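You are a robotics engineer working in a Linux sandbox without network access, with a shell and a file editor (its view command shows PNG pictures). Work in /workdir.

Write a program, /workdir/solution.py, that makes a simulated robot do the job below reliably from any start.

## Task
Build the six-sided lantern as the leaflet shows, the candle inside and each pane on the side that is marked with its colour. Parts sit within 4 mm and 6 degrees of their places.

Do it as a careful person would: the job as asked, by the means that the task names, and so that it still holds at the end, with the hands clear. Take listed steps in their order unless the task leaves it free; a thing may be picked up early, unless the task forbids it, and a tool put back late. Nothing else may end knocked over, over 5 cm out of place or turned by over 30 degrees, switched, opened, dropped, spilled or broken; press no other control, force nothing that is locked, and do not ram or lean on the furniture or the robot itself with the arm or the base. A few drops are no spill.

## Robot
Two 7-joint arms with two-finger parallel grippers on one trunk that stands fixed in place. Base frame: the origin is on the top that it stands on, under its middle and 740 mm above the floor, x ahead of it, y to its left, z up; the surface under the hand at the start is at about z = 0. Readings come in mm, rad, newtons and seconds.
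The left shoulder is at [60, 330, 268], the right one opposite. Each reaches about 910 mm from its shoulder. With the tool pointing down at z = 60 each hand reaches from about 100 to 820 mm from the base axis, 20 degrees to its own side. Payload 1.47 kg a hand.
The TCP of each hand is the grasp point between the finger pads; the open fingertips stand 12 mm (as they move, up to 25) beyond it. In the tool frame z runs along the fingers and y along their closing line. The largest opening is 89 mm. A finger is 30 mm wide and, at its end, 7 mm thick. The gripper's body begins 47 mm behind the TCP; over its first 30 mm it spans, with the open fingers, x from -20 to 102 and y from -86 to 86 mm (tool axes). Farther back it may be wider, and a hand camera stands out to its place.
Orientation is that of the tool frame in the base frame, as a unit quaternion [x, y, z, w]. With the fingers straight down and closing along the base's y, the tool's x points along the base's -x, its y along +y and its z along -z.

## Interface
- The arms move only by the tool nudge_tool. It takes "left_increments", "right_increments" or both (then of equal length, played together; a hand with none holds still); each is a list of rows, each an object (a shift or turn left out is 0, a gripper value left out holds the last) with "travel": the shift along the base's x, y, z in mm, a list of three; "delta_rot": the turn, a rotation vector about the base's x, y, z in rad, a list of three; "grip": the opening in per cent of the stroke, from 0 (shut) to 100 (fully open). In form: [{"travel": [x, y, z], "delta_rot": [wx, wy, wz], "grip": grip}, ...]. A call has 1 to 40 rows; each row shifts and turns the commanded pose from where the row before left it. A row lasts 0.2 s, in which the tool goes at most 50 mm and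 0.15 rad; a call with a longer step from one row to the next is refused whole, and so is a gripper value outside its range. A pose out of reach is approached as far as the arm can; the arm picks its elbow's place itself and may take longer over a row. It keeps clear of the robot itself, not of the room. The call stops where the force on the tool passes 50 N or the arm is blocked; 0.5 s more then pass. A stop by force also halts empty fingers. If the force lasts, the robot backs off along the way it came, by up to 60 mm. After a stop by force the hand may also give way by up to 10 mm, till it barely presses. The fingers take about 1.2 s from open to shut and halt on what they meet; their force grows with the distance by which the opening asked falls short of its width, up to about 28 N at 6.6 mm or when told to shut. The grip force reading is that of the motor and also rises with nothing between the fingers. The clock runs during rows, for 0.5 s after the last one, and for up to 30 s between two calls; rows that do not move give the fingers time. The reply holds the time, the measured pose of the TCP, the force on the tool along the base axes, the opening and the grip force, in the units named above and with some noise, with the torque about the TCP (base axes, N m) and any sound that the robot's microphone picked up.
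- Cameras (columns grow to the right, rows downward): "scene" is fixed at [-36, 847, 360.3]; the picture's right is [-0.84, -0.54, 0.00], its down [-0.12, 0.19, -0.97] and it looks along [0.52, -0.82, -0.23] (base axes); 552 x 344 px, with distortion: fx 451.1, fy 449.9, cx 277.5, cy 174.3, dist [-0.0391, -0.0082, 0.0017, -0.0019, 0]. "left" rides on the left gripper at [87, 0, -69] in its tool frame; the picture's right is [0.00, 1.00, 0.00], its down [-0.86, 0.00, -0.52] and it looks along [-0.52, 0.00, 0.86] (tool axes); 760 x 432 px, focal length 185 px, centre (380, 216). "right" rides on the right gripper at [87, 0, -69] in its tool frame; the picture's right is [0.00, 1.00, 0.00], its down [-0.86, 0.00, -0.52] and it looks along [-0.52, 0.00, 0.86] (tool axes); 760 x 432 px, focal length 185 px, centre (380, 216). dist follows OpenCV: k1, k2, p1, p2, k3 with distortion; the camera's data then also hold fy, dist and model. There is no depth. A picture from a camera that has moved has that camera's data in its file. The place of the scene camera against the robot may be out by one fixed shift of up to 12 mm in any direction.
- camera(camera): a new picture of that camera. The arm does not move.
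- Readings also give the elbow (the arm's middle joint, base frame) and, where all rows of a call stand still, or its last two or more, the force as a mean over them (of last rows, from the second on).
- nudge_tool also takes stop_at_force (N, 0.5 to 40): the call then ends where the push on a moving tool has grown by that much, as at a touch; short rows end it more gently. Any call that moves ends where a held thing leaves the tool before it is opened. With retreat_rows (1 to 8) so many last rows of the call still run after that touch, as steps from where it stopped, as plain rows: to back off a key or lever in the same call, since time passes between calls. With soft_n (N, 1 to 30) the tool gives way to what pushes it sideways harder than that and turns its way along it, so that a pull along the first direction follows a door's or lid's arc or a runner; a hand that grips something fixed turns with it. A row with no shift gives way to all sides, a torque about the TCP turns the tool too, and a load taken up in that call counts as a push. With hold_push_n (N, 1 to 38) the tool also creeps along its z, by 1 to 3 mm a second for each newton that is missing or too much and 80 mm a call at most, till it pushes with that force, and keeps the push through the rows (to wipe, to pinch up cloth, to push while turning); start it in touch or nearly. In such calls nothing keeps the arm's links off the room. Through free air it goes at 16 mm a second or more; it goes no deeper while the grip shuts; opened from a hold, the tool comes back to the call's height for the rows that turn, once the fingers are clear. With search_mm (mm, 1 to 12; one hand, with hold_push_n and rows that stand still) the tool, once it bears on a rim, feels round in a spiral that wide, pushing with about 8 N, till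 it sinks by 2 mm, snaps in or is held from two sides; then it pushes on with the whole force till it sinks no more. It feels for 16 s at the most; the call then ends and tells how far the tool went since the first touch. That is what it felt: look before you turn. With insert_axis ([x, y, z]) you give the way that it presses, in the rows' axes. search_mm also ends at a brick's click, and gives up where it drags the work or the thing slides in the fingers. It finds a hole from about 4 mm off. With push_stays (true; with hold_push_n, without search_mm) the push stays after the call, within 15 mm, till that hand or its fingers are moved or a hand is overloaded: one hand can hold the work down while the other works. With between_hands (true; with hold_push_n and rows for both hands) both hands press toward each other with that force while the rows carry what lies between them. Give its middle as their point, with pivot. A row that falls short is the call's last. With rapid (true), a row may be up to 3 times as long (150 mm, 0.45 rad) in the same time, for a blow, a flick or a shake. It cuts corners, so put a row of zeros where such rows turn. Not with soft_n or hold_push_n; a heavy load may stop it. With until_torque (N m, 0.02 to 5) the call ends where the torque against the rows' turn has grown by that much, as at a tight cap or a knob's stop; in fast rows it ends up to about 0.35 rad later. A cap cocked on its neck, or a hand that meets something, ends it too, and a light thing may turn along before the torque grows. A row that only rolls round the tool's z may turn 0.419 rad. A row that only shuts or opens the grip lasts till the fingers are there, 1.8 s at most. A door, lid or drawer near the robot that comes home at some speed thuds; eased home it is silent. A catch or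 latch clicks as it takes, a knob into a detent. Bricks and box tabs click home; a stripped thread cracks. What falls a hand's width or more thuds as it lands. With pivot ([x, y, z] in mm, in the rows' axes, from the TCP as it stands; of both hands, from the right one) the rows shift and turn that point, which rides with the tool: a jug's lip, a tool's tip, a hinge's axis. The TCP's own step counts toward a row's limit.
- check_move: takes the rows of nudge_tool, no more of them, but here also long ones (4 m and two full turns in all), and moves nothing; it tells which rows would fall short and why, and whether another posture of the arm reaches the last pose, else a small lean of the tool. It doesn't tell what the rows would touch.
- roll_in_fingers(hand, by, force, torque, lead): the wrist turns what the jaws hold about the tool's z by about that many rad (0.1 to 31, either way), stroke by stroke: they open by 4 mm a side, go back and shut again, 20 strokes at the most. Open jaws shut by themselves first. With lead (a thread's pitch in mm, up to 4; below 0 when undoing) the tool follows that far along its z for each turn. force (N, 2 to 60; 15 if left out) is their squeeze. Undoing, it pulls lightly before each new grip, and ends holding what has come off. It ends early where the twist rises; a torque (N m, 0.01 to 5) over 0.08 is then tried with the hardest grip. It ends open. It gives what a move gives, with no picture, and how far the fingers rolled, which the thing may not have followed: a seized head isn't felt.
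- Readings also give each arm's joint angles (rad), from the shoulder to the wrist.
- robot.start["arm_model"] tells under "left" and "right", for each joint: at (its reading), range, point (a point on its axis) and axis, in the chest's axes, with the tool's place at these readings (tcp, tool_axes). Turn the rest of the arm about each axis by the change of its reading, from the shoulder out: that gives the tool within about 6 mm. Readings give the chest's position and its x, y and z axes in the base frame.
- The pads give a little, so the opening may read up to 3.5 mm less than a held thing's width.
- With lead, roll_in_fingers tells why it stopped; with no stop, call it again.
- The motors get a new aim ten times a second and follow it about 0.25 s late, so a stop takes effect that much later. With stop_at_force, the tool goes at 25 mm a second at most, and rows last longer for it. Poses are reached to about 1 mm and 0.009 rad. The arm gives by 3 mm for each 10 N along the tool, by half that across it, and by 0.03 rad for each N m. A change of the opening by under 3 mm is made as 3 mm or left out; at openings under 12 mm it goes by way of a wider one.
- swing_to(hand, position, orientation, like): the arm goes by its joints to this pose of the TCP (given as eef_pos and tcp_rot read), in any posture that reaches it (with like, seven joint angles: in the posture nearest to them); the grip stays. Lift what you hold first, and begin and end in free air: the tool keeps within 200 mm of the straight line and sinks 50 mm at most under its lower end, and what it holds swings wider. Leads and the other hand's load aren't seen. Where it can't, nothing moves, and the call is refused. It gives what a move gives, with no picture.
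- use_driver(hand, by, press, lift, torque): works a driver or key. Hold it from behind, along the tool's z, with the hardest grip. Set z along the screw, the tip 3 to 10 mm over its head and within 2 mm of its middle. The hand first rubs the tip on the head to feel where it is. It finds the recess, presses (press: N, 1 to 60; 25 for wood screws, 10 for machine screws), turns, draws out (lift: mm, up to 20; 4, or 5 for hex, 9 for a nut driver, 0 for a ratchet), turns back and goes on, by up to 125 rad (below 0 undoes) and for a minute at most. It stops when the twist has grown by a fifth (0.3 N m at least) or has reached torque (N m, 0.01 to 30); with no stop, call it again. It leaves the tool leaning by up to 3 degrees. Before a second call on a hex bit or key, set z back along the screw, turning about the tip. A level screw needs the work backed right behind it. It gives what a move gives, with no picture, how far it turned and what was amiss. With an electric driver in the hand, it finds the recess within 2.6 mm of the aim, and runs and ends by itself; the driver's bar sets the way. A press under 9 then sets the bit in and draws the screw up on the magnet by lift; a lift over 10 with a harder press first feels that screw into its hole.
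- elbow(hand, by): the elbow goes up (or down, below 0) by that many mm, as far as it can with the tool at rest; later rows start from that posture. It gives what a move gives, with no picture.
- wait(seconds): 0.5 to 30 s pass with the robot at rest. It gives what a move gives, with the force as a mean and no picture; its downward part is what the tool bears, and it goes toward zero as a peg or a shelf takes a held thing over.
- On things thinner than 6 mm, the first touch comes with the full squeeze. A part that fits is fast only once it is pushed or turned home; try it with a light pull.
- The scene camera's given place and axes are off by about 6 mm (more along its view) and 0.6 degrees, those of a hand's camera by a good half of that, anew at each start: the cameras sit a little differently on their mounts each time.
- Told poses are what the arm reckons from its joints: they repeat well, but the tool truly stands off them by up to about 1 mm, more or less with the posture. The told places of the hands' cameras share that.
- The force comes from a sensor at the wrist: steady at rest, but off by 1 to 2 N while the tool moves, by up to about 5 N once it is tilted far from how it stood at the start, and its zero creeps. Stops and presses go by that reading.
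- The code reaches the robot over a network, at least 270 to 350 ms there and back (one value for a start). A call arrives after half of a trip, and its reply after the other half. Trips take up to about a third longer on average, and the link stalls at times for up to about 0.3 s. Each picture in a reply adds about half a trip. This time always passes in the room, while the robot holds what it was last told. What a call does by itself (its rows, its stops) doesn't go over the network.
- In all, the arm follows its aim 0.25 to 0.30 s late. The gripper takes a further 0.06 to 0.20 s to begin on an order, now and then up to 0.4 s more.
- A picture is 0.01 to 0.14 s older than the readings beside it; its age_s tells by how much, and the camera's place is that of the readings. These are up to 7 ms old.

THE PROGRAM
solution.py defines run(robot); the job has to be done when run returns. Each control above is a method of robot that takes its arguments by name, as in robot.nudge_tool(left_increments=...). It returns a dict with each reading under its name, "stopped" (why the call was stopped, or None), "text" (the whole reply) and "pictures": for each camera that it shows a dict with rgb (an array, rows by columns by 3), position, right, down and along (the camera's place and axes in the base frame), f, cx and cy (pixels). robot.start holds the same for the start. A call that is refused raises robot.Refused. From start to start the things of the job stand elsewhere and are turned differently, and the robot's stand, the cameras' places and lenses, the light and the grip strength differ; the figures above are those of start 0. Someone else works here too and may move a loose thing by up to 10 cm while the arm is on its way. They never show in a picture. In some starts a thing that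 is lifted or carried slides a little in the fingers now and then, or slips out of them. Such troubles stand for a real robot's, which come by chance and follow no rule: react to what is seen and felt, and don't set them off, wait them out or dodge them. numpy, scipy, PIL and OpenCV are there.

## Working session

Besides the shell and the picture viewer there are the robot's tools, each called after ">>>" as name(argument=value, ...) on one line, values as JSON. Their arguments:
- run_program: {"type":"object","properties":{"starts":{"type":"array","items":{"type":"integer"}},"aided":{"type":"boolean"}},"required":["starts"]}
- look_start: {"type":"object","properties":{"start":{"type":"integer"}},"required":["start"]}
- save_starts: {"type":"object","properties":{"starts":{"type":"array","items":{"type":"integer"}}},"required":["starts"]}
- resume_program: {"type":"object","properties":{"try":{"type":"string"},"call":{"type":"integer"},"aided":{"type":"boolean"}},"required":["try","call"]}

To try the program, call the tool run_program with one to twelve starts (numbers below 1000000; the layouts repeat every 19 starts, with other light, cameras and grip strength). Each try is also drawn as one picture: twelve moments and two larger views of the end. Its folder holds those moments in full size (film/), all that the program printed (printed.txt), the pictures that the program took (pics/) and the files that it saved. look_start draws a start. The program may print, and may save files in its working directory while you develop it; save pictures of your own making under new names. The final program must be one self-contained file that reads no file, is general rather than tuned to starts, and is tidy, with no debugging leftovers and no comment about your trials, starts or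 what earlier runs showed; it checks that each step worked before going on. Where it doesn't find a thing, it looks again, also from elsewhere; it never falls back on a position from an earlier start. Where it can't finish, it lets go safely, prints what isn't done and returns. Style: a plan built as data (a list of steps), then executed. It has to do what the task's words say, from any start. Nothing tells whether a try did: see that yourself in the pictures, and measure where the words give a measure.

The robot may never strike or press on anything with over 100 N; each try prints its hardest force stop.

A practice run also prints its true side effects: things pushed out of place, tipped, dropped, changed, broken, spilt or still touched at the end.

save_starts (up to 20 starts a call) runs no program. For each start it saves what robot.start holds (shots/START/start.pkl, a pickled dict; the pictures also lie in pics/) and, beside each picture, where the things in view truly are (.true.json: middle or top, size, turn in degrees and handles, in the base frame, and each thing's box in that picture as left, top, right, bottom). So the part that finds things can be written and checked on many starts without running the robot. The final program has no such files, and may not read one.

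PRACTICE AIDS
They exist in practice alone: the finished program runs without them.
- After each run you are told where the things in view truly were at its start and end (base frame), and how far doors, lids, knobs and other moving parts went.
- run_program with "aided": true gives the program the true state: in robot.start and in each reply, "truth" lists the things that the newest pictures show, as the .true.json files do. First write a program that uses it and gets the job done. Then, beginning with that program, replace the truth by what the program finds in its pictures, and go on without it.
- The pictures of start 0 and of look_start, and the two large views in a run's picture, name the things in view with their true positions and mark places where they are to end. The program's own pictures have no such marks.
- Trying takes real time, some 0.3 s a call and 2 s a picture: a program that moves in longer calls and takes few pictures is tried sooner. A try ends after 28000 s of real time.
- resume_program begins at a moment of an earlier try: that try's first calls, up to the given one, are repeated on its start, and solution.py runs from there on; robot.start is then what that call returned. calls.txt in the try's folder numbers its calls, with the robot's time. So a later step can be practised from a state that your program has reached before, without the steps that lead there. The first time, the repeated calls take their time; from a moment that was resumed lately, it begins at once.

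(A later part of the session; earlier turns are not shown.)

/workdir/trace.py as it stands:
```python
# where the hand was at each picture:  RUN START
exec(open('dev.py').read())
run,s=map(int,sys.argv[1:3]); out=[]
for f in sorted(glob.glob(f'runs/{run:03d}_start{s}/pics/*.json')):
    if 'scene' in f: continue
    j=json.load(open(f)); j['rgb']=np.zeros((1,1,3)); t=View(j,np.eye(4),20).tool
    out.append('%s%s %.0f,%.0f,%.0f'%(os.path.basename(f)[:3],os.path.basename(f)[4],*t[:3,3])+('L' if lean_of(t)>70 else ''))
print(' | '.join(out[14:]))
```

View /workdir/v.png

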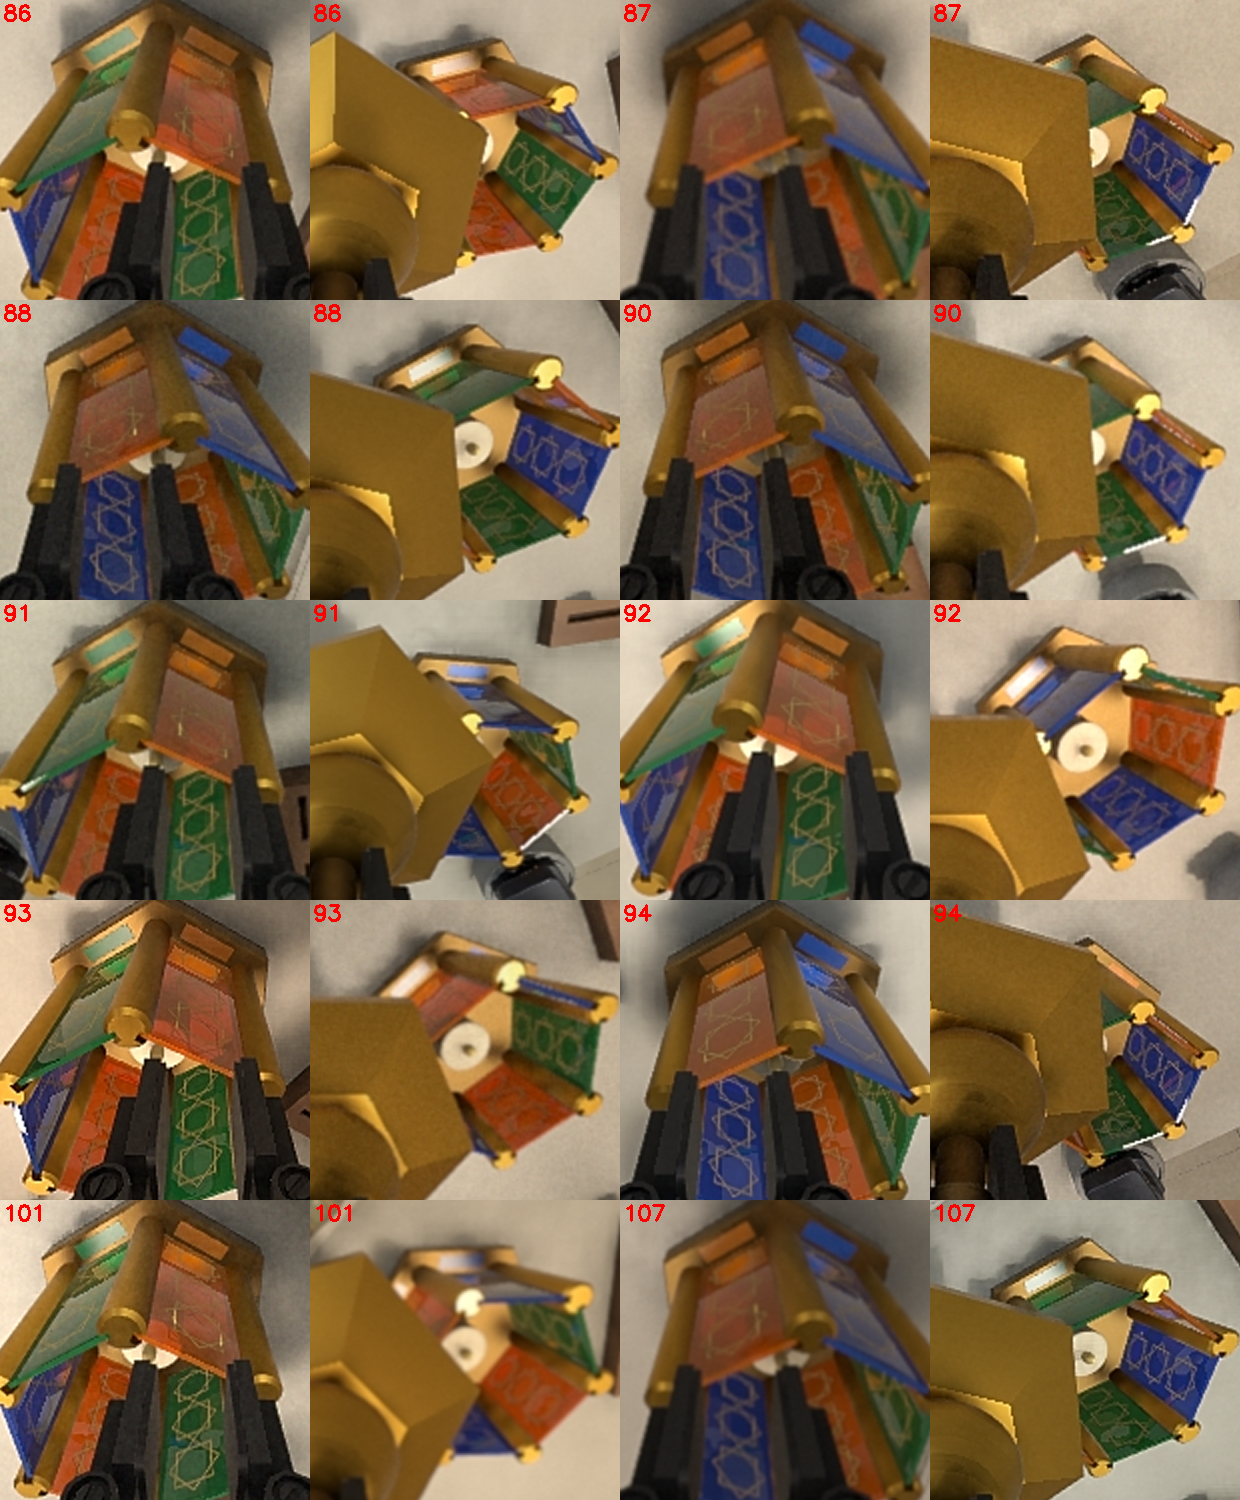

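View /workdir/runs/042_start93/film.png

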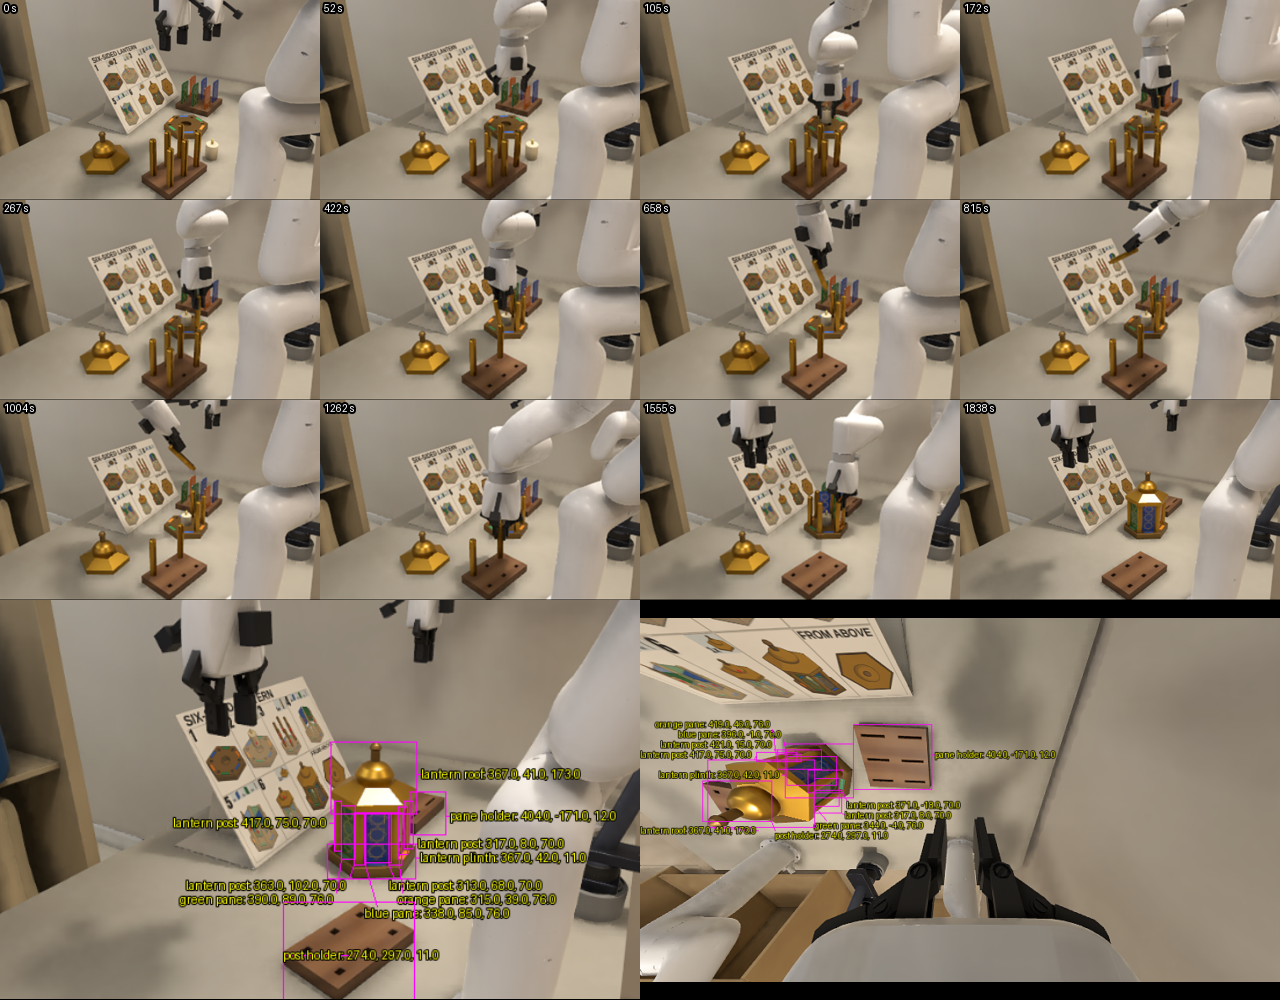

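```bash
cd /workdir && python3 trace.py 42 93 | fold -w 220 | head -30; echo; python3 trace.py 41 82 | fold -w 220 | head -20
```

```text
044l 221,165,200 | 046l 221,163,92 | 062l 368,40,280 | 067l 368,40,73 | 076l 367,40,109 | 082l 246,302,200 | 084l 246,303,165 | 099l 313,67,280 | 103l 314,67,138 | 113l 315,67,280 | 117l 315,66,139 | 128l 420,55,310 | 13
0r 420,-91,249L | 135l 313,68,280 | 139l 313,69,136 | 147l 314,69,281 | 152l 313,69,136 | 162l 314,68,280 | 166l 314,68,137 | 177l 314,67,175 | 183l 233,249,200 | 185l 233,250,165 | 194l 318,8,280 | 198l 318,7,139 | 207l
 317,8,179 | 212l 258,357,200 | 214l 259,357,166 | 227l 372,-19,280 | 231l 372,-20,139 | 240l 372,-19,176 | 245l 303,289,200 | 247l 305,289,166 | 257l 364,101,280 | 261l 363,100,140 | 271l 363,100,280 | 276l 421,55,311 |
 277r 421,-91,250L | 281l 354,86,280 | 286l 420,55,310 | 287r 420,-90,249L | 291l 354,86,280 | 295l 353,85,173 | 308l 419,54,310 | 309r 420,-90,250L | 314l 355,86,279 | 318l 419,55,311 | 319r 420,-90,251L | 324l 354,87,2
80 | 328l 420,55,311 | 329r 420,-90,250L | 333l 354,87,280 | 338l 354,86,180 | 346l 353,86,280 | 350l 421,54,310 | 351r 420,-89,250L | 356l 354,86,280 | 360l 419,55,310 | 361r 421,-90,250L | 366l 365,110,280 | 370l 365,1
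10,215 | 377l 366,110,279 | 381l 367,110,216 | 392l 367,113,281 | 396l 367,113,217 | 400l 419,55,310 | 401r 420,-90,250L | 408l 372,129,279 | 414l 420,55,310 | 415r 420,-90,250L | 421l 373,130,280 | 426l 374,131,231 | 43
6l 371,127,280 | 442l 420,55,310 | 443r 420,-91,250L | 450l 372,125,280 | 454l 419,54,310 | 455r 420,-89,250L | 459l 373,124,280 | 463l 371,123,240 | 472l 419,54,310 | 473r 420,-91,250L | 479l 369,131,280 | 486l 419,55,3
10 | 487r 420,-90,251L | 493l 375,133,280 | 497l 420,55,310 | 498r 421,-90,250L | 503l 372,119,279 | 507l 374,121,262 | 514l 379,119,280 | 520l 419,55,310 | 521r 421,-90,251L | 528l 379,112,280 | 532l 418,55,310 | 533r 4
20,-90,250L | 537l 371,112,280 | 541l 370,111,299 | 548l 369,113,280 | 553l 419,55,310 | 554r 421,-91,250L | 558l 367,105,280 | 562l 438,78,280 | 564l 391,76,280 | 566l 402,30,280 | 568r 461,-260,330 | 570l 450,179,330 |
 572l 420,449,330 | 574r 451,-50,330 | 579r 456,103,101 | 581r 455,104,76 | 590r 420,40,250L | 593l 419,199,440 | 595l 445,73,440 | 597l 396,76,440 | 601l 421,55,421 | 603l 420,56,397 | 619l 363,101,279 | 623l 364,101,13
9 | 633l 363,100,175 | 638l 292,235,201 | 640l 291,236,165 | 651l 308,260,279 | 653l 264,247,280 | 655l 286,205,280 | 659l 317,343,201 | 661l 317,343,165 | 669l 417,75,280 | 673l 418,74,137 | 683l 418,73,174 | 688l 291,2
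35,200 | 690l 291,236,166 | 698l 422,14,280 | 702l 422,14,140 | 712l 422,14,176 | 719r 348,-210,201 | 721r 349,-210,148 | 728r 395,-2,281 | 732r 396,-1,230 | 740r 397,-1,172 | 745r 408,-129,201 | 747r 408,-128,147 | 760r
 344,-5,280 | 764r 344,-4,231 | 771r 344,-4,171 | 776r 354,-126,200 | 778r 353,-126,148 | 787r 315,38,280 | 791r 316,38,232 | 799r 316,38,171 | 805r 405,-213,200 | 807r 404,-212,147 | 820r 339,86,279 | 824r 420,-55,310 |
 825l 420,90,250L | 829r 340,87,280 | 833r 342,88,246 | 846r 341,87,187 | 852r 462,-130,201 | 854r 462,-132,148 | 865r 391,88,279 | 869r 391,88,231 | 878r 392,88,171 | 883r 459,-215,200 | 886r 459,-214,148 | 898r 420,44,
279 | 902r 419,46,232 | 910r 420,45,172 | 916l 494,340,201 | 918l 495,340,145 | 927l 436,139,280 | 931l 368,41,237 | 942l 368,39,280

046l 116,242,200 | 049l 118,237,92 | 066l 409,-70,280 | 086l 341,419,280 | 089l 313,382,280 | 091l 353,360,280 | 096l 341,433,200 | 098l 342,433,92 | 108l 409,-70,280 | 113l 408,-70,72 | 125l 409,-71,109 | 130l 283,264,2
00 | 133l 285,265,165 | 149l 348,-64,280 | 153l 349,-65,139 | 162l 350,-65,176 | 168l 292,209,200 | 170l 291,211,165 | 187l 330,210,280 | 189l 284,202,280 | 191l 301,158,280 | 193r 458,-262,330 | 195l 449,180,330 | 198l 
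420,450,330 | 200r 448,-52,330 | 206l 174,73,101 | 208l 173,71,75 | 222r 202,68,281 | 224r 163,42,280 | 226r 144,84,281 | 228r 459,-261,330 | 230l 449,181,330 | 232l 419,449,330 | 235r 449,-52,330 | 240r 201,58,101 | 242
r 200,58,76 | 253r 229,52,280 | 255r 189,29,280 | 257r 172,72,280 | 259r 459,-261,330 | 261l 449,181,330 | 263l 419,449,330 | 265r 449,-52,330 | 270r 198,51,108 | 272r 203,48,75 | 285r 419,40,249L | 288l 418,199,439 | 29
0l 445,73,441 | 292l 395,75,441 | 296l 420,58,374 | 298l 420,58,351 | 313l 443,-21,280 | 318l 443,-21,139 | 324l 445,-24,175 | 329l 345,271,201 | 331l 343,274,164 | 339l 384,-15,280 | 343l 420,54,310 | 344r 420,-90,251L 
| 349l 383,-15,281 | 353l 383,-16,141 | 361l 384,-16,176 | 367l 301,155,199 | 369l 300,156,165 | 379l 374,-120,280 | 383l 373,-120,139 | 394l 374,-120,175 | 399l 351,219,201 | 401l 351,219,165 | 409l 434,-124,279 | 414l 
433,-126,139 | 424l 433,-125,175 | 429l 360,166,200 | 431l 359,166,165 | 443l 467,-77,280 | 447l 468,-77,139 | 457l 468,-77,176 | 464r 228,-288,200 | 466r 230,-288,148 | 474r 450,-101,279 | 478r 449,-103,232 | 491r 450,-
103,173 | 496r 314,-234,200 | 498r 313,-233,149 | 508r 401,-123,279 | 512r 402,-123,231 | 520r 403,-124,171 | 525r 263,-212,201 | 527r 263,-212,148 | 537r 361,-92,280 | 541r 361,-93,232 | 554r 359,-93,172 | 559r 279,-310
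,200 | 561r 281,-310,148 | 574r 366,-41,281 | 578r 366,-42,231 | 587r 366,-41,171 | 592r 364,-255,200 | 594r 363,-254,149 | 606r 414,-20,281 | 610r 414,-21,230 | 619r 414,-20,171 | 624r 330,-331,200 | 626r 330,-331,148 |
 639r 456,-51,280 | 643r 456,-51,232 | 650r 455,-51,172 | 656l 566,307,199 | 658l 567,308,145 | 672l 576,338,280 | 674l 539,309,280 | 676l 573,278,280 | 680l 566,306,200 | 682l 566,307,145 | 691l 488,16,280 | 695l 409,-7
2,236 | 702l 409,-71,277
```

>>> run_program(starts=[95,96,97,98,99,100,102,103,104,108])

```text
start 95: the program ran to its end; ended at 899 s after 445 calls; force stops 0; side effects: none; picture: runs/043_start95/film.png
truly, at the start (base frame, mm): lantern plinth middle [448.0, 64.0, 11.0], turned -6.0 degrees; lantern post middle [193.0, 278.0, 70.0], turned -59.0 degrees; lantern post middle [222.0, 231.0, 70.0], turned -59.0 degrees; lantern post middle [250.0, 184.0, 70.0], turned -59.0 degrees; lantern post middle [245.0, 309.0, 70.0], turned -59.0 degrees; lantern post middle [273.0, 262.0, 70.0], turned -59.0 degrees; lantern post middle [302.0, 215.0, 70.0], turned -59.0 degrees; orange pane middle [415.0, -73.0, 62.0], turned -103.0 degrees; green pane middle [469.0, -86.0, 62.0], turned -103.0 degrees; blue pane middle [396.0, -155.0, 62.0], turned -103.0 degrees; orange pane middle [503.0, -181.0, 62.0], turned -103.0 degrees; green pane middle [518.0, -98.0, 62.0], turned -103.0 degrees; blue pane middle [449.0, -168.0, 62.0], turned -103.0 degrees; flameless votive middle [222.0, 70.0, 34.0], turned -107.0 degrees; lantern roof middle [539.0, 352.0, 51.0], turned 161.0 degrees; pane holder middle [457.0, -127.0, 12.0], turned -103.0 degrees
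truly, at the end (base frame, mm): lantern plinth middle [448.0, 64.0, 11.0], turned -6.0 degrees; lantern post middle [413.0, 16.0, 70.0], turned -125.0 degrees; lantern post middle [508.0, 59.0, 70.0], turned -6.0 degrees; lantern post middle [473.0, 10.0, 70.0], turned -66.0 degrees; lantern post middle [389.0, 70.0, 70.0], turned 174.0 degrees; lantern post middle [424.0, 119.0, 70.0], turned 114.0 degrees; lantern post middle [483.0, 114.0, 70.0], turned 54.0 degrees; green pane middle [454.0, 117.0, 76.0], turned 175.0 degrees; blue pane middle [407.0, 95.0, 76.0], turned -126.0 degrees; green pane middle [444.0, 13.0, 76.0], turned 175.0 degrees; blue pane middle [491.0, 34.0, 76.0], turned -126.0 degrees; lantern roof middle [449.0, 65.0, 173.0], turned 114.0 degrees; post holder middle [247.0, 247.0, 11.0], turned -59.0 degrees; pane holder middle [457.0, -127.0, 12.0], turned -103.0 degrees
The lantern is built.

start 96: the program ran to its end; ended at 889 s after 453 calls; force stops 0; side effects: none; picture: runs/043_start96/film.png
truly, at the start (base frame, mm): lantern plinth middle [226.0, 97.0, 11.0], turned 67.0 degrees; lantern post middle [212.0, 414.0, 70.0], turned -92.0 degrees; lantern post middle [210.0, 359.0, 70.0], turned -92.0 degrees; lantern post middle [208.0, 304.0, 70.0], turned -92.0 degrees; lantern post middle [272.0, 411.0, 70.0], turned -92.0 degrees; lantern post middle [270.0, 356.0, 70.0], turned -92.0 degrees; lantern post middle [268.0, 301.0, 70.0], turned -92.0 degrees; orange pane middle [314.0, -153.0, 62.0], turned -62.0 degrees; green pane middle [363.0, -127.0, 62.0], turned -62.0 degrees; blue pane middle [353.0, -227.0, 62.0], turned -62.0 degrees; orange pane middle [450.0, -176.0, 62.0], turned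 -62.0 degrees; green pane middle [408.0, -103.0, 62.0], turned -62.0 degrees; blue pane middle [402.0, -202.0, 62.0], turned -62.0 degrees; flameless votive middle [359.0, 79.0, 34.0], turned -90.0 degrees; lantern roof middle [427.0, 453.0, 51.0], turned 74.0 degrees; leaflet middle [597.0, -19.0, 133.0], turned -90.0 degrees
truly, at the end (base frame, mm): lantern plinth middle [226.0, 97.0, 11.0], turned 67.0 degrees; lantern post middle [190.0, 145.0, 70.0], turned 128.0 degrees; lantern post middle [203.0, 42.0, 70.0], turned -112.0 degrees; lantern post middle [167.0, 90.0, 70.0], turned -172.0 degrees; lantern post middle [263.0, 49.0, 70.0], turned -53.0 degrees; lantern post middle [286.0, 105.0, 70.0], turned 6.0 degrees; lantern post middle [249.0, 153.0, 70.0], turned 67.0 degrees; orange pane middle [232.0, 46.0, 76.0], turned -173.0 degrees; green pane middle [274.0, 77.0, 76.0], turned -112.0 degrees; blue pane middle [267.0, 129.0, 76.0], turned 127.0 degrees; orange pane middle [220.0, 149.0, 76.0], turned 7.0 degrees; green pane middle [178.0, 118.0, 76.0], turned -113.0 degrees; lantern roof middle [226.0, 98.0, 173.0], turned 7.0 degrees; pane holder middle [380.0, -166.0, 12.0], turned -62.0 degrees; post holder middle [239.0, 358.0, 11.0], turned -92.0 degrees; leaflet middle [597.0, -19.0, 133.0], turned -90.0 degrees
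The lantern is built.

start 97: the program ran to its end; ended at 893 s after 456 calls; force stops 0; side effects: none; picture: runs/043_start97/film.png
truly, at the start (base frame, mm): lantern plinth middle [276.0, 156.0, 11.0], turned 23.0 degrees; lantern post middle [235.0, 421.0, 70.0], turned -90.0 degrees; lantern post middle [234.0, 366.0, 70.0], turned -90.0 degrees; lantern post middle [234.0, 311.0, 70.0], turned -90.0 degrees; lantern post middle [295.0, 421.0, 70.0], turned -90.0 degrees; lantern post middle [294.0, 366.0, 70.0], turned -90.0 degrees; lantern post middle [294.0, 311.0, 70.0], turned -90.0 degrees; orange pane middle [238.0, -1.0, 62.0], turned -100.0 degrees; green pane middle [293.0, -10.0, 62.0], turned -100.0 degrees; orange pane middle [333.0, -102.0, 62.0], turned -100.0 degrees; green pane middle [343.0, -19.0, 62.0], turned -100.0 degrees; blue pane middle [279.0, -93.0, 62.0], turned -100.0 degrees; flameless votive middle [419.0, 41.0, 34.0], turned 80.0 degrees; lantern roof middle [476.0, 462.0, 51.0], turned 178.0 degrees; leaflet middle [629.0, 100.0, 133.0], turned -90.0 degrees; pane holder middle [284.0, -51.0, 12.0], turned -100.0 degrees
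truly, at the end (base frame, mm): lantern plinth middle [276.0, 156.0, 11.0], turned 23.0 degrees; lantern post middle [228.0, 192.0, 70.0], turned 142.0 degrees; lantern post middle [268.0, 96.0, 70.0], turned -97.0 degrees; lantern post middle [220.0, 133.0, 70.0], turned -159.0 degrees; lantern post middle [324.0, 119.0, 70.0], turned -36.0 degrees; lantern post middle [332.0, 179.0, 70.0], turned 23.0 degrees; lantern post middle [284.0, 215.0, 70.0], turned 83.0 degrees; orange pane middle [308.0, 197.0, 76.0], turned -37.0 degrees; green pane middle [295.0, 107.0, 76.0], turned 22.0 degrees; blue pane middle [328.0, 149.0, 76.0], turned -98.0 degrees; orange pane middle [244.0, 115.0, 76.0], turned -37.0 degrees; green pane middle [255.0, 203.0, 76.0], turned 22.0 degrees; blue pane middle [224.0, 162.0, 76.0], turned -97.0 degrees; lantern roof middle [276.0, 155.0, 173.0], turned 143.0 degrees; post holder middle [264.0, 366.0, 11.0], turned -90.0 degrees; leaflet middle [629.0, 100.0, 133.0], turned -90.0 degrees
The lantern is built.

start 98: the program ran to its end; ended at 887 s after 456 calls; force stops 0; side effects: none; picture: runs/043_start98/film.png
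truly, at the start (base frame, mm): lantern plinth middle [429.0, -2.0, 11.0], turned 180.0 degrees; lantern post middle [156.0, 172.0, 70.0], turned -62.0 degrees; lantern post middle [182.0, 123.0, 70.0], turned -62.0 degrees; lantern post middle [207.0, 74.0, 70.0], turned -62.0 degrees; lantern post middle [209.0, 200.0, 70.0], turned -62.0 degrees; lantern post middle [235.0, 151.0, 70.0], turned -62.0 degrees; lantern post middle [260.0, 102.0, 70.0], turned -62.0 degrees; orange pane middle [359.0, -189.0, 62.0], turned -123.0 degrees; green pane middle [406.0, -219.0, 62.0], turned -123.0 degrees; blue pane middle [314.0, -260.0, 62.0], turned -123.0 degrees; orange pane middle [406.0, -319.0, 62.0], turned -123.0 degrees; green pane middle [449.0, -247.0, 62.0], turned -123.0 degrees; blue pane middle [360.0, -290.0, 62.0], turned -123.0 degrees; flameless votive middle [260.0, -4.0, 34.0], turned -114.0 degrees; lantern roof middle [457.0, 353.0, 51.0], turned -152.0 degrees; leaflet middle [658.0, -32.0, 133.0], turned -91.0 degrees
truly, at the end (base frame, mm): lantern plinth middle [429.0, -2.0, 11.0], turned 180.0 degrees; lantern post middle [399.0, -54.0, 70.0], turned -120.0 degrees; lantern post middle [459.0, -54.0, 70.0], turned -60.0 degrees; lantern post middle [460.0, 50.0, 70.0], turned 60.0 degrees; lantern post middle [369.0, -2.0, 70.0], turned -180.0 degrees; lantern post middle [400.0, 50.0, 70.0], turned 120.0 degrees; lantern post middle [489.0, -2.0, 70.0], turned 0.0 degrees; green pane middle [428.0, -54.0, 76.0], turned 180.0 degrees; blue pane middle [474.0, -28.0, 76.0], turned -120.0 degrees; green pane middle [430.0, 50.0, 76.0], turned 179.0 degrees; blue pane middle [384.0, 25.0, 76.0], turned -120.0 degrees; lantern roof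 middle [429.0, -3.0, 173.0], turned 180.0 degrees; pane holder middle [381.0, -253.0, 12.0], turned -123.0 degrees; post holder middle [208.0, 137.0, 11.0], turned -62.0 degrees; leaflet middle [658.0, -32.0, 133.0], turned -91.0 degrees
The lantern is built.

start 99: the program ran to its end; ended at 862 s after 437 calls; force stops 0; side effects: none; picture: runs/043_start99/film.png
truly, at the start (base frame, mm): lantern plinth middle [349.0, 17.0, 11.0], turned 174.0 degrees; lantern post middle [285.0, 320.0, 70.0], turned -90.0 degrees; lantern post middle [285.0, 265.0, 70.0], turned -90.0 degrees; lantern post middle [285.0, 210.0, 70.0], turned -90.0 degrees; lantern post middle [345.0, 320.0, 70.0], turned -90.0 degrees; lantern post middle [345.0, 265.0, 70.0], turned -90.0 degrees; lantern post middle [345.0, 210.0, 70.0], turned -90.0 degrees; orange pane middle [221.0, -142.0, 62.0], turned -101.0 degrees; green pane middle [275.0, -153.0, 62.0], turned -101.0 degrees; blue pane middle [205.0, -224.0, 62.0], turned -101.0 degrees; orange pane middle [313.0, -246.0, 62.0], turned -101.0 degrees; green pane middle [326.0, -163.0, 62.0], turned -101.0 degrees; blue pane middle [259.0, -235.0, 62.0], turned -101.0 degrees; flameless votive middle [202.0, 139.0, 34.0], turned -78.0 degrees; lantern roof middle [450.0, 224.0, 51.0], turned -92.0 degrees; pane holder middle [265.0, -194.0, 12.0], turned -101.0 degrees
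truly, at the end (base frame, mm): lantern plinth middle [349.0, 17.0, 11.0], turned 174.0 degrees; lantern post middle [290.0, 23.0, 70.0], turned 175.0 degrees; lantern post middle [325.0, 72.0, 70.0], turned 114.0 degrees; lantern post middle [314.0, -32.0, 70.0], turned -126.0 degrees; lantern post middle [409.0, 11.0, 70.0], turned -5.0 degrees; lantern post middle [374.0, -38.0, 70.0], turned -66.0 degrees; orange pane middle [302.0, -4.0, 76.0], turned -66.0 degrees; green pane middle [344.0, -35.0, 76.0], turned 173.0 degrees; blue pane middle [391.0, -14.0, 76.0], turned -125.0 degrees; blue pane middle [308.0, 48.0, 76.0], turned -126.0 degrees; lantern roof middle [350.0, 16.0, 173.0], turned -126.0 degrees; post holder middle [315.0, 265.0, 11.0], turned -90.0 degrees; pane holder middle [264.0, -193.0, 12.0], turned -102.0 degrees
The lantern is built.

start 100: the program ran to its end; ended at 908 s after 454 calls; force stops 1, the hardest at 50 N; side effects: none; picture: runs/043_start100/film.png
truly, at the start (base frame, mm): lantern plinth middle [319.0, 146.0, 11.0], turned 169.0 degrees; lantern post middle [209.0, 437.0, 70.0], turned -73.0 degrees; lantern post middle [225.0, 385.0, 70.0], turned -73.0 degrees; lantern post middle [241.0, 332.0, 70.0], turned -73.0 degrees; lantern post middle [266.0, 455.0, 70.0], turned -73.0 degrees; lantern post middle [283.0, 402.0, 70.0], turned -73.0 degrees; lantern post middle [299.0, 350.0, 70.0], turned -73.0 degrees; orange pane middle [353.0, -1.0, 62.0], turned -109.0 degrees; green pane middle [404.0, -19.0, 62.0], turned -109.0 degrees; blue pane middle [325.0, -80.0, 62.0], turned -109.0 degrees; orange pane middle [429.0, -117.0, 62.0], turned -109.0 degrees; green pane middle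 [453.0, -36.0, 62.0], turned -109.0 degrees; blue pane middle [377.0, -98.0, 62.0], turned -109.0 degrees; lantern roof middle [451.0, 418.0, 51.0], turned 23.0 degrees; leaflet middle [609.0, 45.0, 133.0], turned -93.0 degrees; post holder middle [254.0, 393.0, 11.0], turned -73.0 degrees
truly, at the end (base frame, mm): lantern plinth middle [320.0, 146.0, 11.0], turned 169.0 degrees; lantern post middle [339.0, 90.0, 70.0], turned -71.0 degrees; lantern post middle [280.0, 101.0, 70.0], turned -131.0 degrees; lantern post middle [261.0, 158.0, 70.0], turned 169.0 degrees; lantern post middle [378.0, 135.0, 70.0], turned -10.0 degrees; lantern post middle [300.0, 203.0, 70.0], turned 108.0 degrees; lantern post middle [359.0, 192.0, 70.0], turned 49.0 degrees; green pane middle [310.0, 95.0, 76.0], turned -11.0 degrees; blue pane middle [359.0, 113.0, 76.0], turned -131.0 degrees; green pane middle [330.0, 197.0, 76.0], turned -11.0 degrees; blue pane middle [280.0, 180.0, 76.0], turned -131.0 degrees; lantern roof middle [320.0, 145.0, 173.0], turned -11.0 degrees; post holder middle [254.0, 393.0, 11.0], turned -73.0 degrees; leaflet middle [609.0, 45.0, 133.0], turned -93.0 degrees; pane holder middle [389.0, -58.0, 12.0], turned -109.0 degrees
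The lantern is built.

start 102: the program ran to its end; ended at 927 s after 462 calls; force stops 0; side effects: none; picture: runs/043_start102/film.png
truly, at the start (base frame, mm): lantern plinth middle [416.0, -73.0, 11.0], turned 37.0 degrees; lantern post middle [302.0, 247.0, 70.0], turned -107.0 degrees; lantern post middle [286.0, 195.0, 70.0], turned -107.0 degrees; lantern post middle [270.0, 142.0, 70.0], turned -107.0 degrees; lantern post middle [359.0, 230.0, 70.0], turned -107.0 degrees; lantern post middle [343.0, 177.0, 70.0], turned -107.0 degrees; lantern post middle [327.0, 125.0, 70.0], turned -107.0 degrees; orange pane middle [321.0, -291.0, 62.0], turned -62.0 degrees; green pane middle [370.0, -265.0, 62.0], turned -62.0 degrees; blue pane middle [361.0, -365.0, 62.0], turned -62.0 degrees; orange pane middle [458.0, -312.0, 62.0], turned -62.0 degrees; green pane middle [415.0, -240.0, 62.0], turned -62.0 degrees; blue pane middle [410.0, -338.0, 62.0], turned -62.0 degrees; flameless votive middle [249.0, 34.0, 34.0], turned 75.0 degrees; lantern roof middle [508.0, 258.0, 51.0], turned 140.0 degrees; leaflet middle [653.0, -119.0, 133.0], turned -90.0 degrees
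truly, at the end (base frame, mm): lantern plinth middle [416.0, -73.0, 11.0], turned 37.0 degrees; lantern post middle [360.0, -50.0, 70.0], turned 157.0 degrees; lantern post middle [368.0, -110.0, 70.0], turned -142.0 degrees; lantern post middle [423.0, -132.0, 70.0], turned -83.0 degrees; lantern post middle [408.0, -14.0, 70.0], turned 97.0 degrees; lantern post middle [471.0, -96.0, 70.0], turned -23.0 degrees; orange pane middle [395.0, -120.0, 76.0], turned -22.0 degrees; green pane middle [448.0, -114.0, 76.0], turned 36.0 degrees; green pane middle [385.0, -31.0, 76.0], turned 37.0 degrees; blue pane middle [364.0, -79.0, 76.0], turned 97.0 degrees; lantern roof middle [417.0, -73.0, 173.0], turned 97.0 degrees; pane holder middle [388.0, -302.0, 12.0], turned -62.0 degrees; post holder middle [314.0, 186.0, 11.0], turned -107.0 degrees; leaflet middle [653.0, -119.0, 133.0], turned -90.0 degrees
The lantern is built.

start 103: the program ran to its end; ended at 1016 s after 512 calls; force stops 0; side effects: none; picture: runs/043_start103/film.png
truly, at the start (base frame, mm): lantern plinth middle [350.0, 128.0, 11.0], turned 157.0 degrees; lantern post middle [218.0, 467.0, 70.0], turned -105.0 degrees; lantern post middle [204.0, 414.0, 70.0], turned -105.0 degrees; lantern post middle [190.0, 361.0, 70.0], turned -105.0 degrees; lantern post middle [276.0, 452.0, 70.0], turned -105.0 degrees; lantern post middle [262.0, 399.0, 70.0], turned -105.0 degrees; lantern post middle [248.0, 345.0, 70.0], turned -105.0 degrees; orange pane middle [255.0, -46.0, 62.0], turned -92.0 degrees; green pane middle [310.0, -48.0, 62.0], turned -92.0 degrees; blue pane middle [252.0, -130.0, 62.0], turned -92.0 degrees; orange pane middle [362.0, -133.0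, 62.0], turned -92.0 degrees; green pane middle [361.0, -49.0, 62.0], turned -92.0 degrees; blue pane middle [307.0, -132.0, 62.0], turned -92.0 degrees; flameless votive middle [178.0, 163.0, 34.0], turned -93.0 degrees; lantern roof middle [428.0, 441.0, 51.0], turned -54.0 degrees; leaflet middle [579.0, 100.0, 133.0], turned -90.0 degrees
truly, at the end (base frame, mm): lantern plinth middle [350.0, 128.0, 11.0], turned 157.0 degrees; lantern post middle [357.0, 69.0, 70.0], turned -84.0 degrees; lantern post middle [343.0, 188.0, 70.0], turned 97.0 degrees; lantern post middle [302.0, 93.0, 70.0], turned -144.0 degrees; lantern post middle [405.0, 104.0, 70.0], turned -23.0 degrees; lantern post middle [399.0, 164.0, 70.0], turned 37.0 degrees; lantern post middle [295.0, 152.0, 70.0], turned 157.0 degrees; orange pane middle [299.0, 123.0, 76.0], turned -84.0 degrees; green pane middle [329.0, 81.0, 76.0], turned 156.0 degrees; blue pane middle [381.0, 87.0, 76.0], turned -144.0 degrees; blue pane middle [319.0, 171.0, 76.0], turned -143.0 degrees; lantern roof middle [352.0, 129.0, 173.0], turned -84.0 degrees; leaflet middle [579.0, 100.0, 133.0], turned -90.0 degrees; post holder middle [233.0, 406.0, 11.0], turned -105.0 degrees; pane holder middle [306.0, -90.0, 12.0], turned -92.0 degrees
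The lantern is built.

start 104: the program ran to its end; ended at 875 s after 456 calls; force stops 0; side effects: none; picture: runs/043_start104/film.png
truly, at the start (base frame, mm): lantern plinth middle [408.0, 75.0, 11.0], turned -164.0 degrees; lantern post middle [197.0, 290.0, 70.0], turned -88.0 degrees; lantern post middle [199.0, 235.0, 70.0], turned -88.0 degrees; lantern post middle [201.0, 180.0, 70.0], turned -88.0 degrees; lantern post middle [257.0, 292.0, 70.0], turned -88.0 degrees; lantern post middle [259.0, 237.0, 70.0], turned -88.0 degrees; lantern post middle [261.0, 183.0, 70.0], turned -88.0 degrees; orange pane middle [312.0, -177.0, 62.0], turned -78.0 degrees; green pane middle [366.0, -165.0, 62.0], turned -78.0 degrees; blue pane middle [330.0, -259.0, 62.0], turned -78.0 degrees; orange pane middle [438.0, -236.0, 62.0], turned -78.0 degrees; green pane middle [416.0, -154.0, 62.0], turned -78.0 degrees; blue pane middle [384.0, -247.0, 62.0], turned -78.0 degrees; flameless votive middle [307.0, -58.0, 34.0], turned 55.0 degrees; lantern roof middle [457.0, 312.0, 51.0], turned -81.0 degrees; pane holder middle [373.0, -207.0, 12.0], turned -78.0 degrees
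truly, at the end (base frame, mm): lantern plinth middle [408.0, 75.0, 11.0], turned -164.0 degrees; lantern post middle [350.0, 59.0, 70.0], turned -164.0 degrees; lantern post middle [393.0, 17.0, 70.0], turned -104.0 degrees; lantern post middle [451.0, 34.0, 70.0], turned -44.0 degrees; lantern post middle [365.0, 117.0, 70.0], turned 135.0 degrees; lantern post middle [422.0, 133.0, 70.0], turned 75.0 degrees; lantern post middle [466.0, 92.0, 70.0], turned 16.0 degrees; orange pane middle [372.0, 38.0, 76.0], turned -44.0 degrees; green pane middle [422.0, 26.0, 76.0], turned -165.0 degrees; blue pane middle [458.0, 63.0, 76.0], turned -103.0 degrees; orange pane middle [445.0, 112.0, 76.0], turned -44.0 degrees; green pane middle [394.0, 125.0, 76.0], turned -164.0 degrees; blue pane middle [357.0, 88.0, 76.0], turned -104.0 degrees; lantern roof middle [408.0, 75.0, 173.0], turned -104.0 degrees; pane holder middle [373.0, -207.0, 12.0], turned -78.0 degrees; post holder middle [229.0, 236.0, 11.0], turned -88.0 degrees
The lantern is built.

start 108: the program ran to its end; ended at 941 s after 454 calls; force stops 0; side effects: none; picture: runs/043_start108/film.png
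truly, at the start (base frame, mm): lantern plinth middle [367.0, 56.0, 11.0], turned 112.0 degrees; lantern post middle [108.0, 210.0, 70.0], turned -77.0 degrees; lantern post middle [121.0, 157.0, 70.0], turned -77.0 degrees; lantern post middle [133.0, 103.0, 70.0], turned -77.0 degrees; lantern post middle [166.0, 224.0, 70.0], turned -77.0 degrees; lantern post middle [179.0, 171.0, 70.0], turned -77.0 degrees; lantern post middle [192.0, 117.0, 70.0], turned -77.0 degrees; orange pane middle [317.0, -120.0, 62.0], turned -100.0 degrees; green pane middle [371.0, -130.0, 62.0], turned -100.0 degrees; blue pane middle [302.0, -203.0, 62.0], turned -100.0 degrees; orange pane middle [410.0, -223.0, 62.0], turned -100.0 degrees; green pane middle [422.0, -139.0, 62.0], turned -100.0 degrees; blue pane middle [356.0, -213.0, 62.0], turned -100.0 degrees; flameless votive middle [215.0, -73.0, 34.0], turned 22.0 degrees; lantern roof middle [448.0, 380.0, 51.0], turned -110.0 degrees; pane holder middle [362.0, -171.0, 12.0], turned -100.0 degrees
truly, at the end (base frame, mm): lantern plinth middle [367.0, 57.0, 11.0], turned 112.0 degrees; lantern post middle [389.0, 1.0, 70.0], turned -69.0 degrees; lantern post middle [426.0, 48.0, 70.0], turned -9.0 degrees; lantern post middle [345.0, 113.0, 70.0], turned 112.0 degrees; lantern post middle [329.0, 10.0, 70.0], turned -128.0 degrees; lantern post middle [307.0, 65.0, 70.0], turned 172.0 degrees; orange pane middle [407.0, 25.0, 76.0], turned -128.0 degrees; orange pane middle [326.0, 90.0, 76.0], turned -128.0 degrees; green pane middle [319.0, 38.0, 76.0], turned -68.0 degrees; blue pane middle [359.0, 6.0, 76.0], turned 171.0 degrees; lantern roof middle [366.0, 58.0, 173.0], turned -129.0 degrees; pane holder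 middle [361.0, -171.0, 12.0], turned -100.0 degrees; leaflet middle [589.0, -16.0, 133.0], turned -87.0 degrees
The lantern is built.
```

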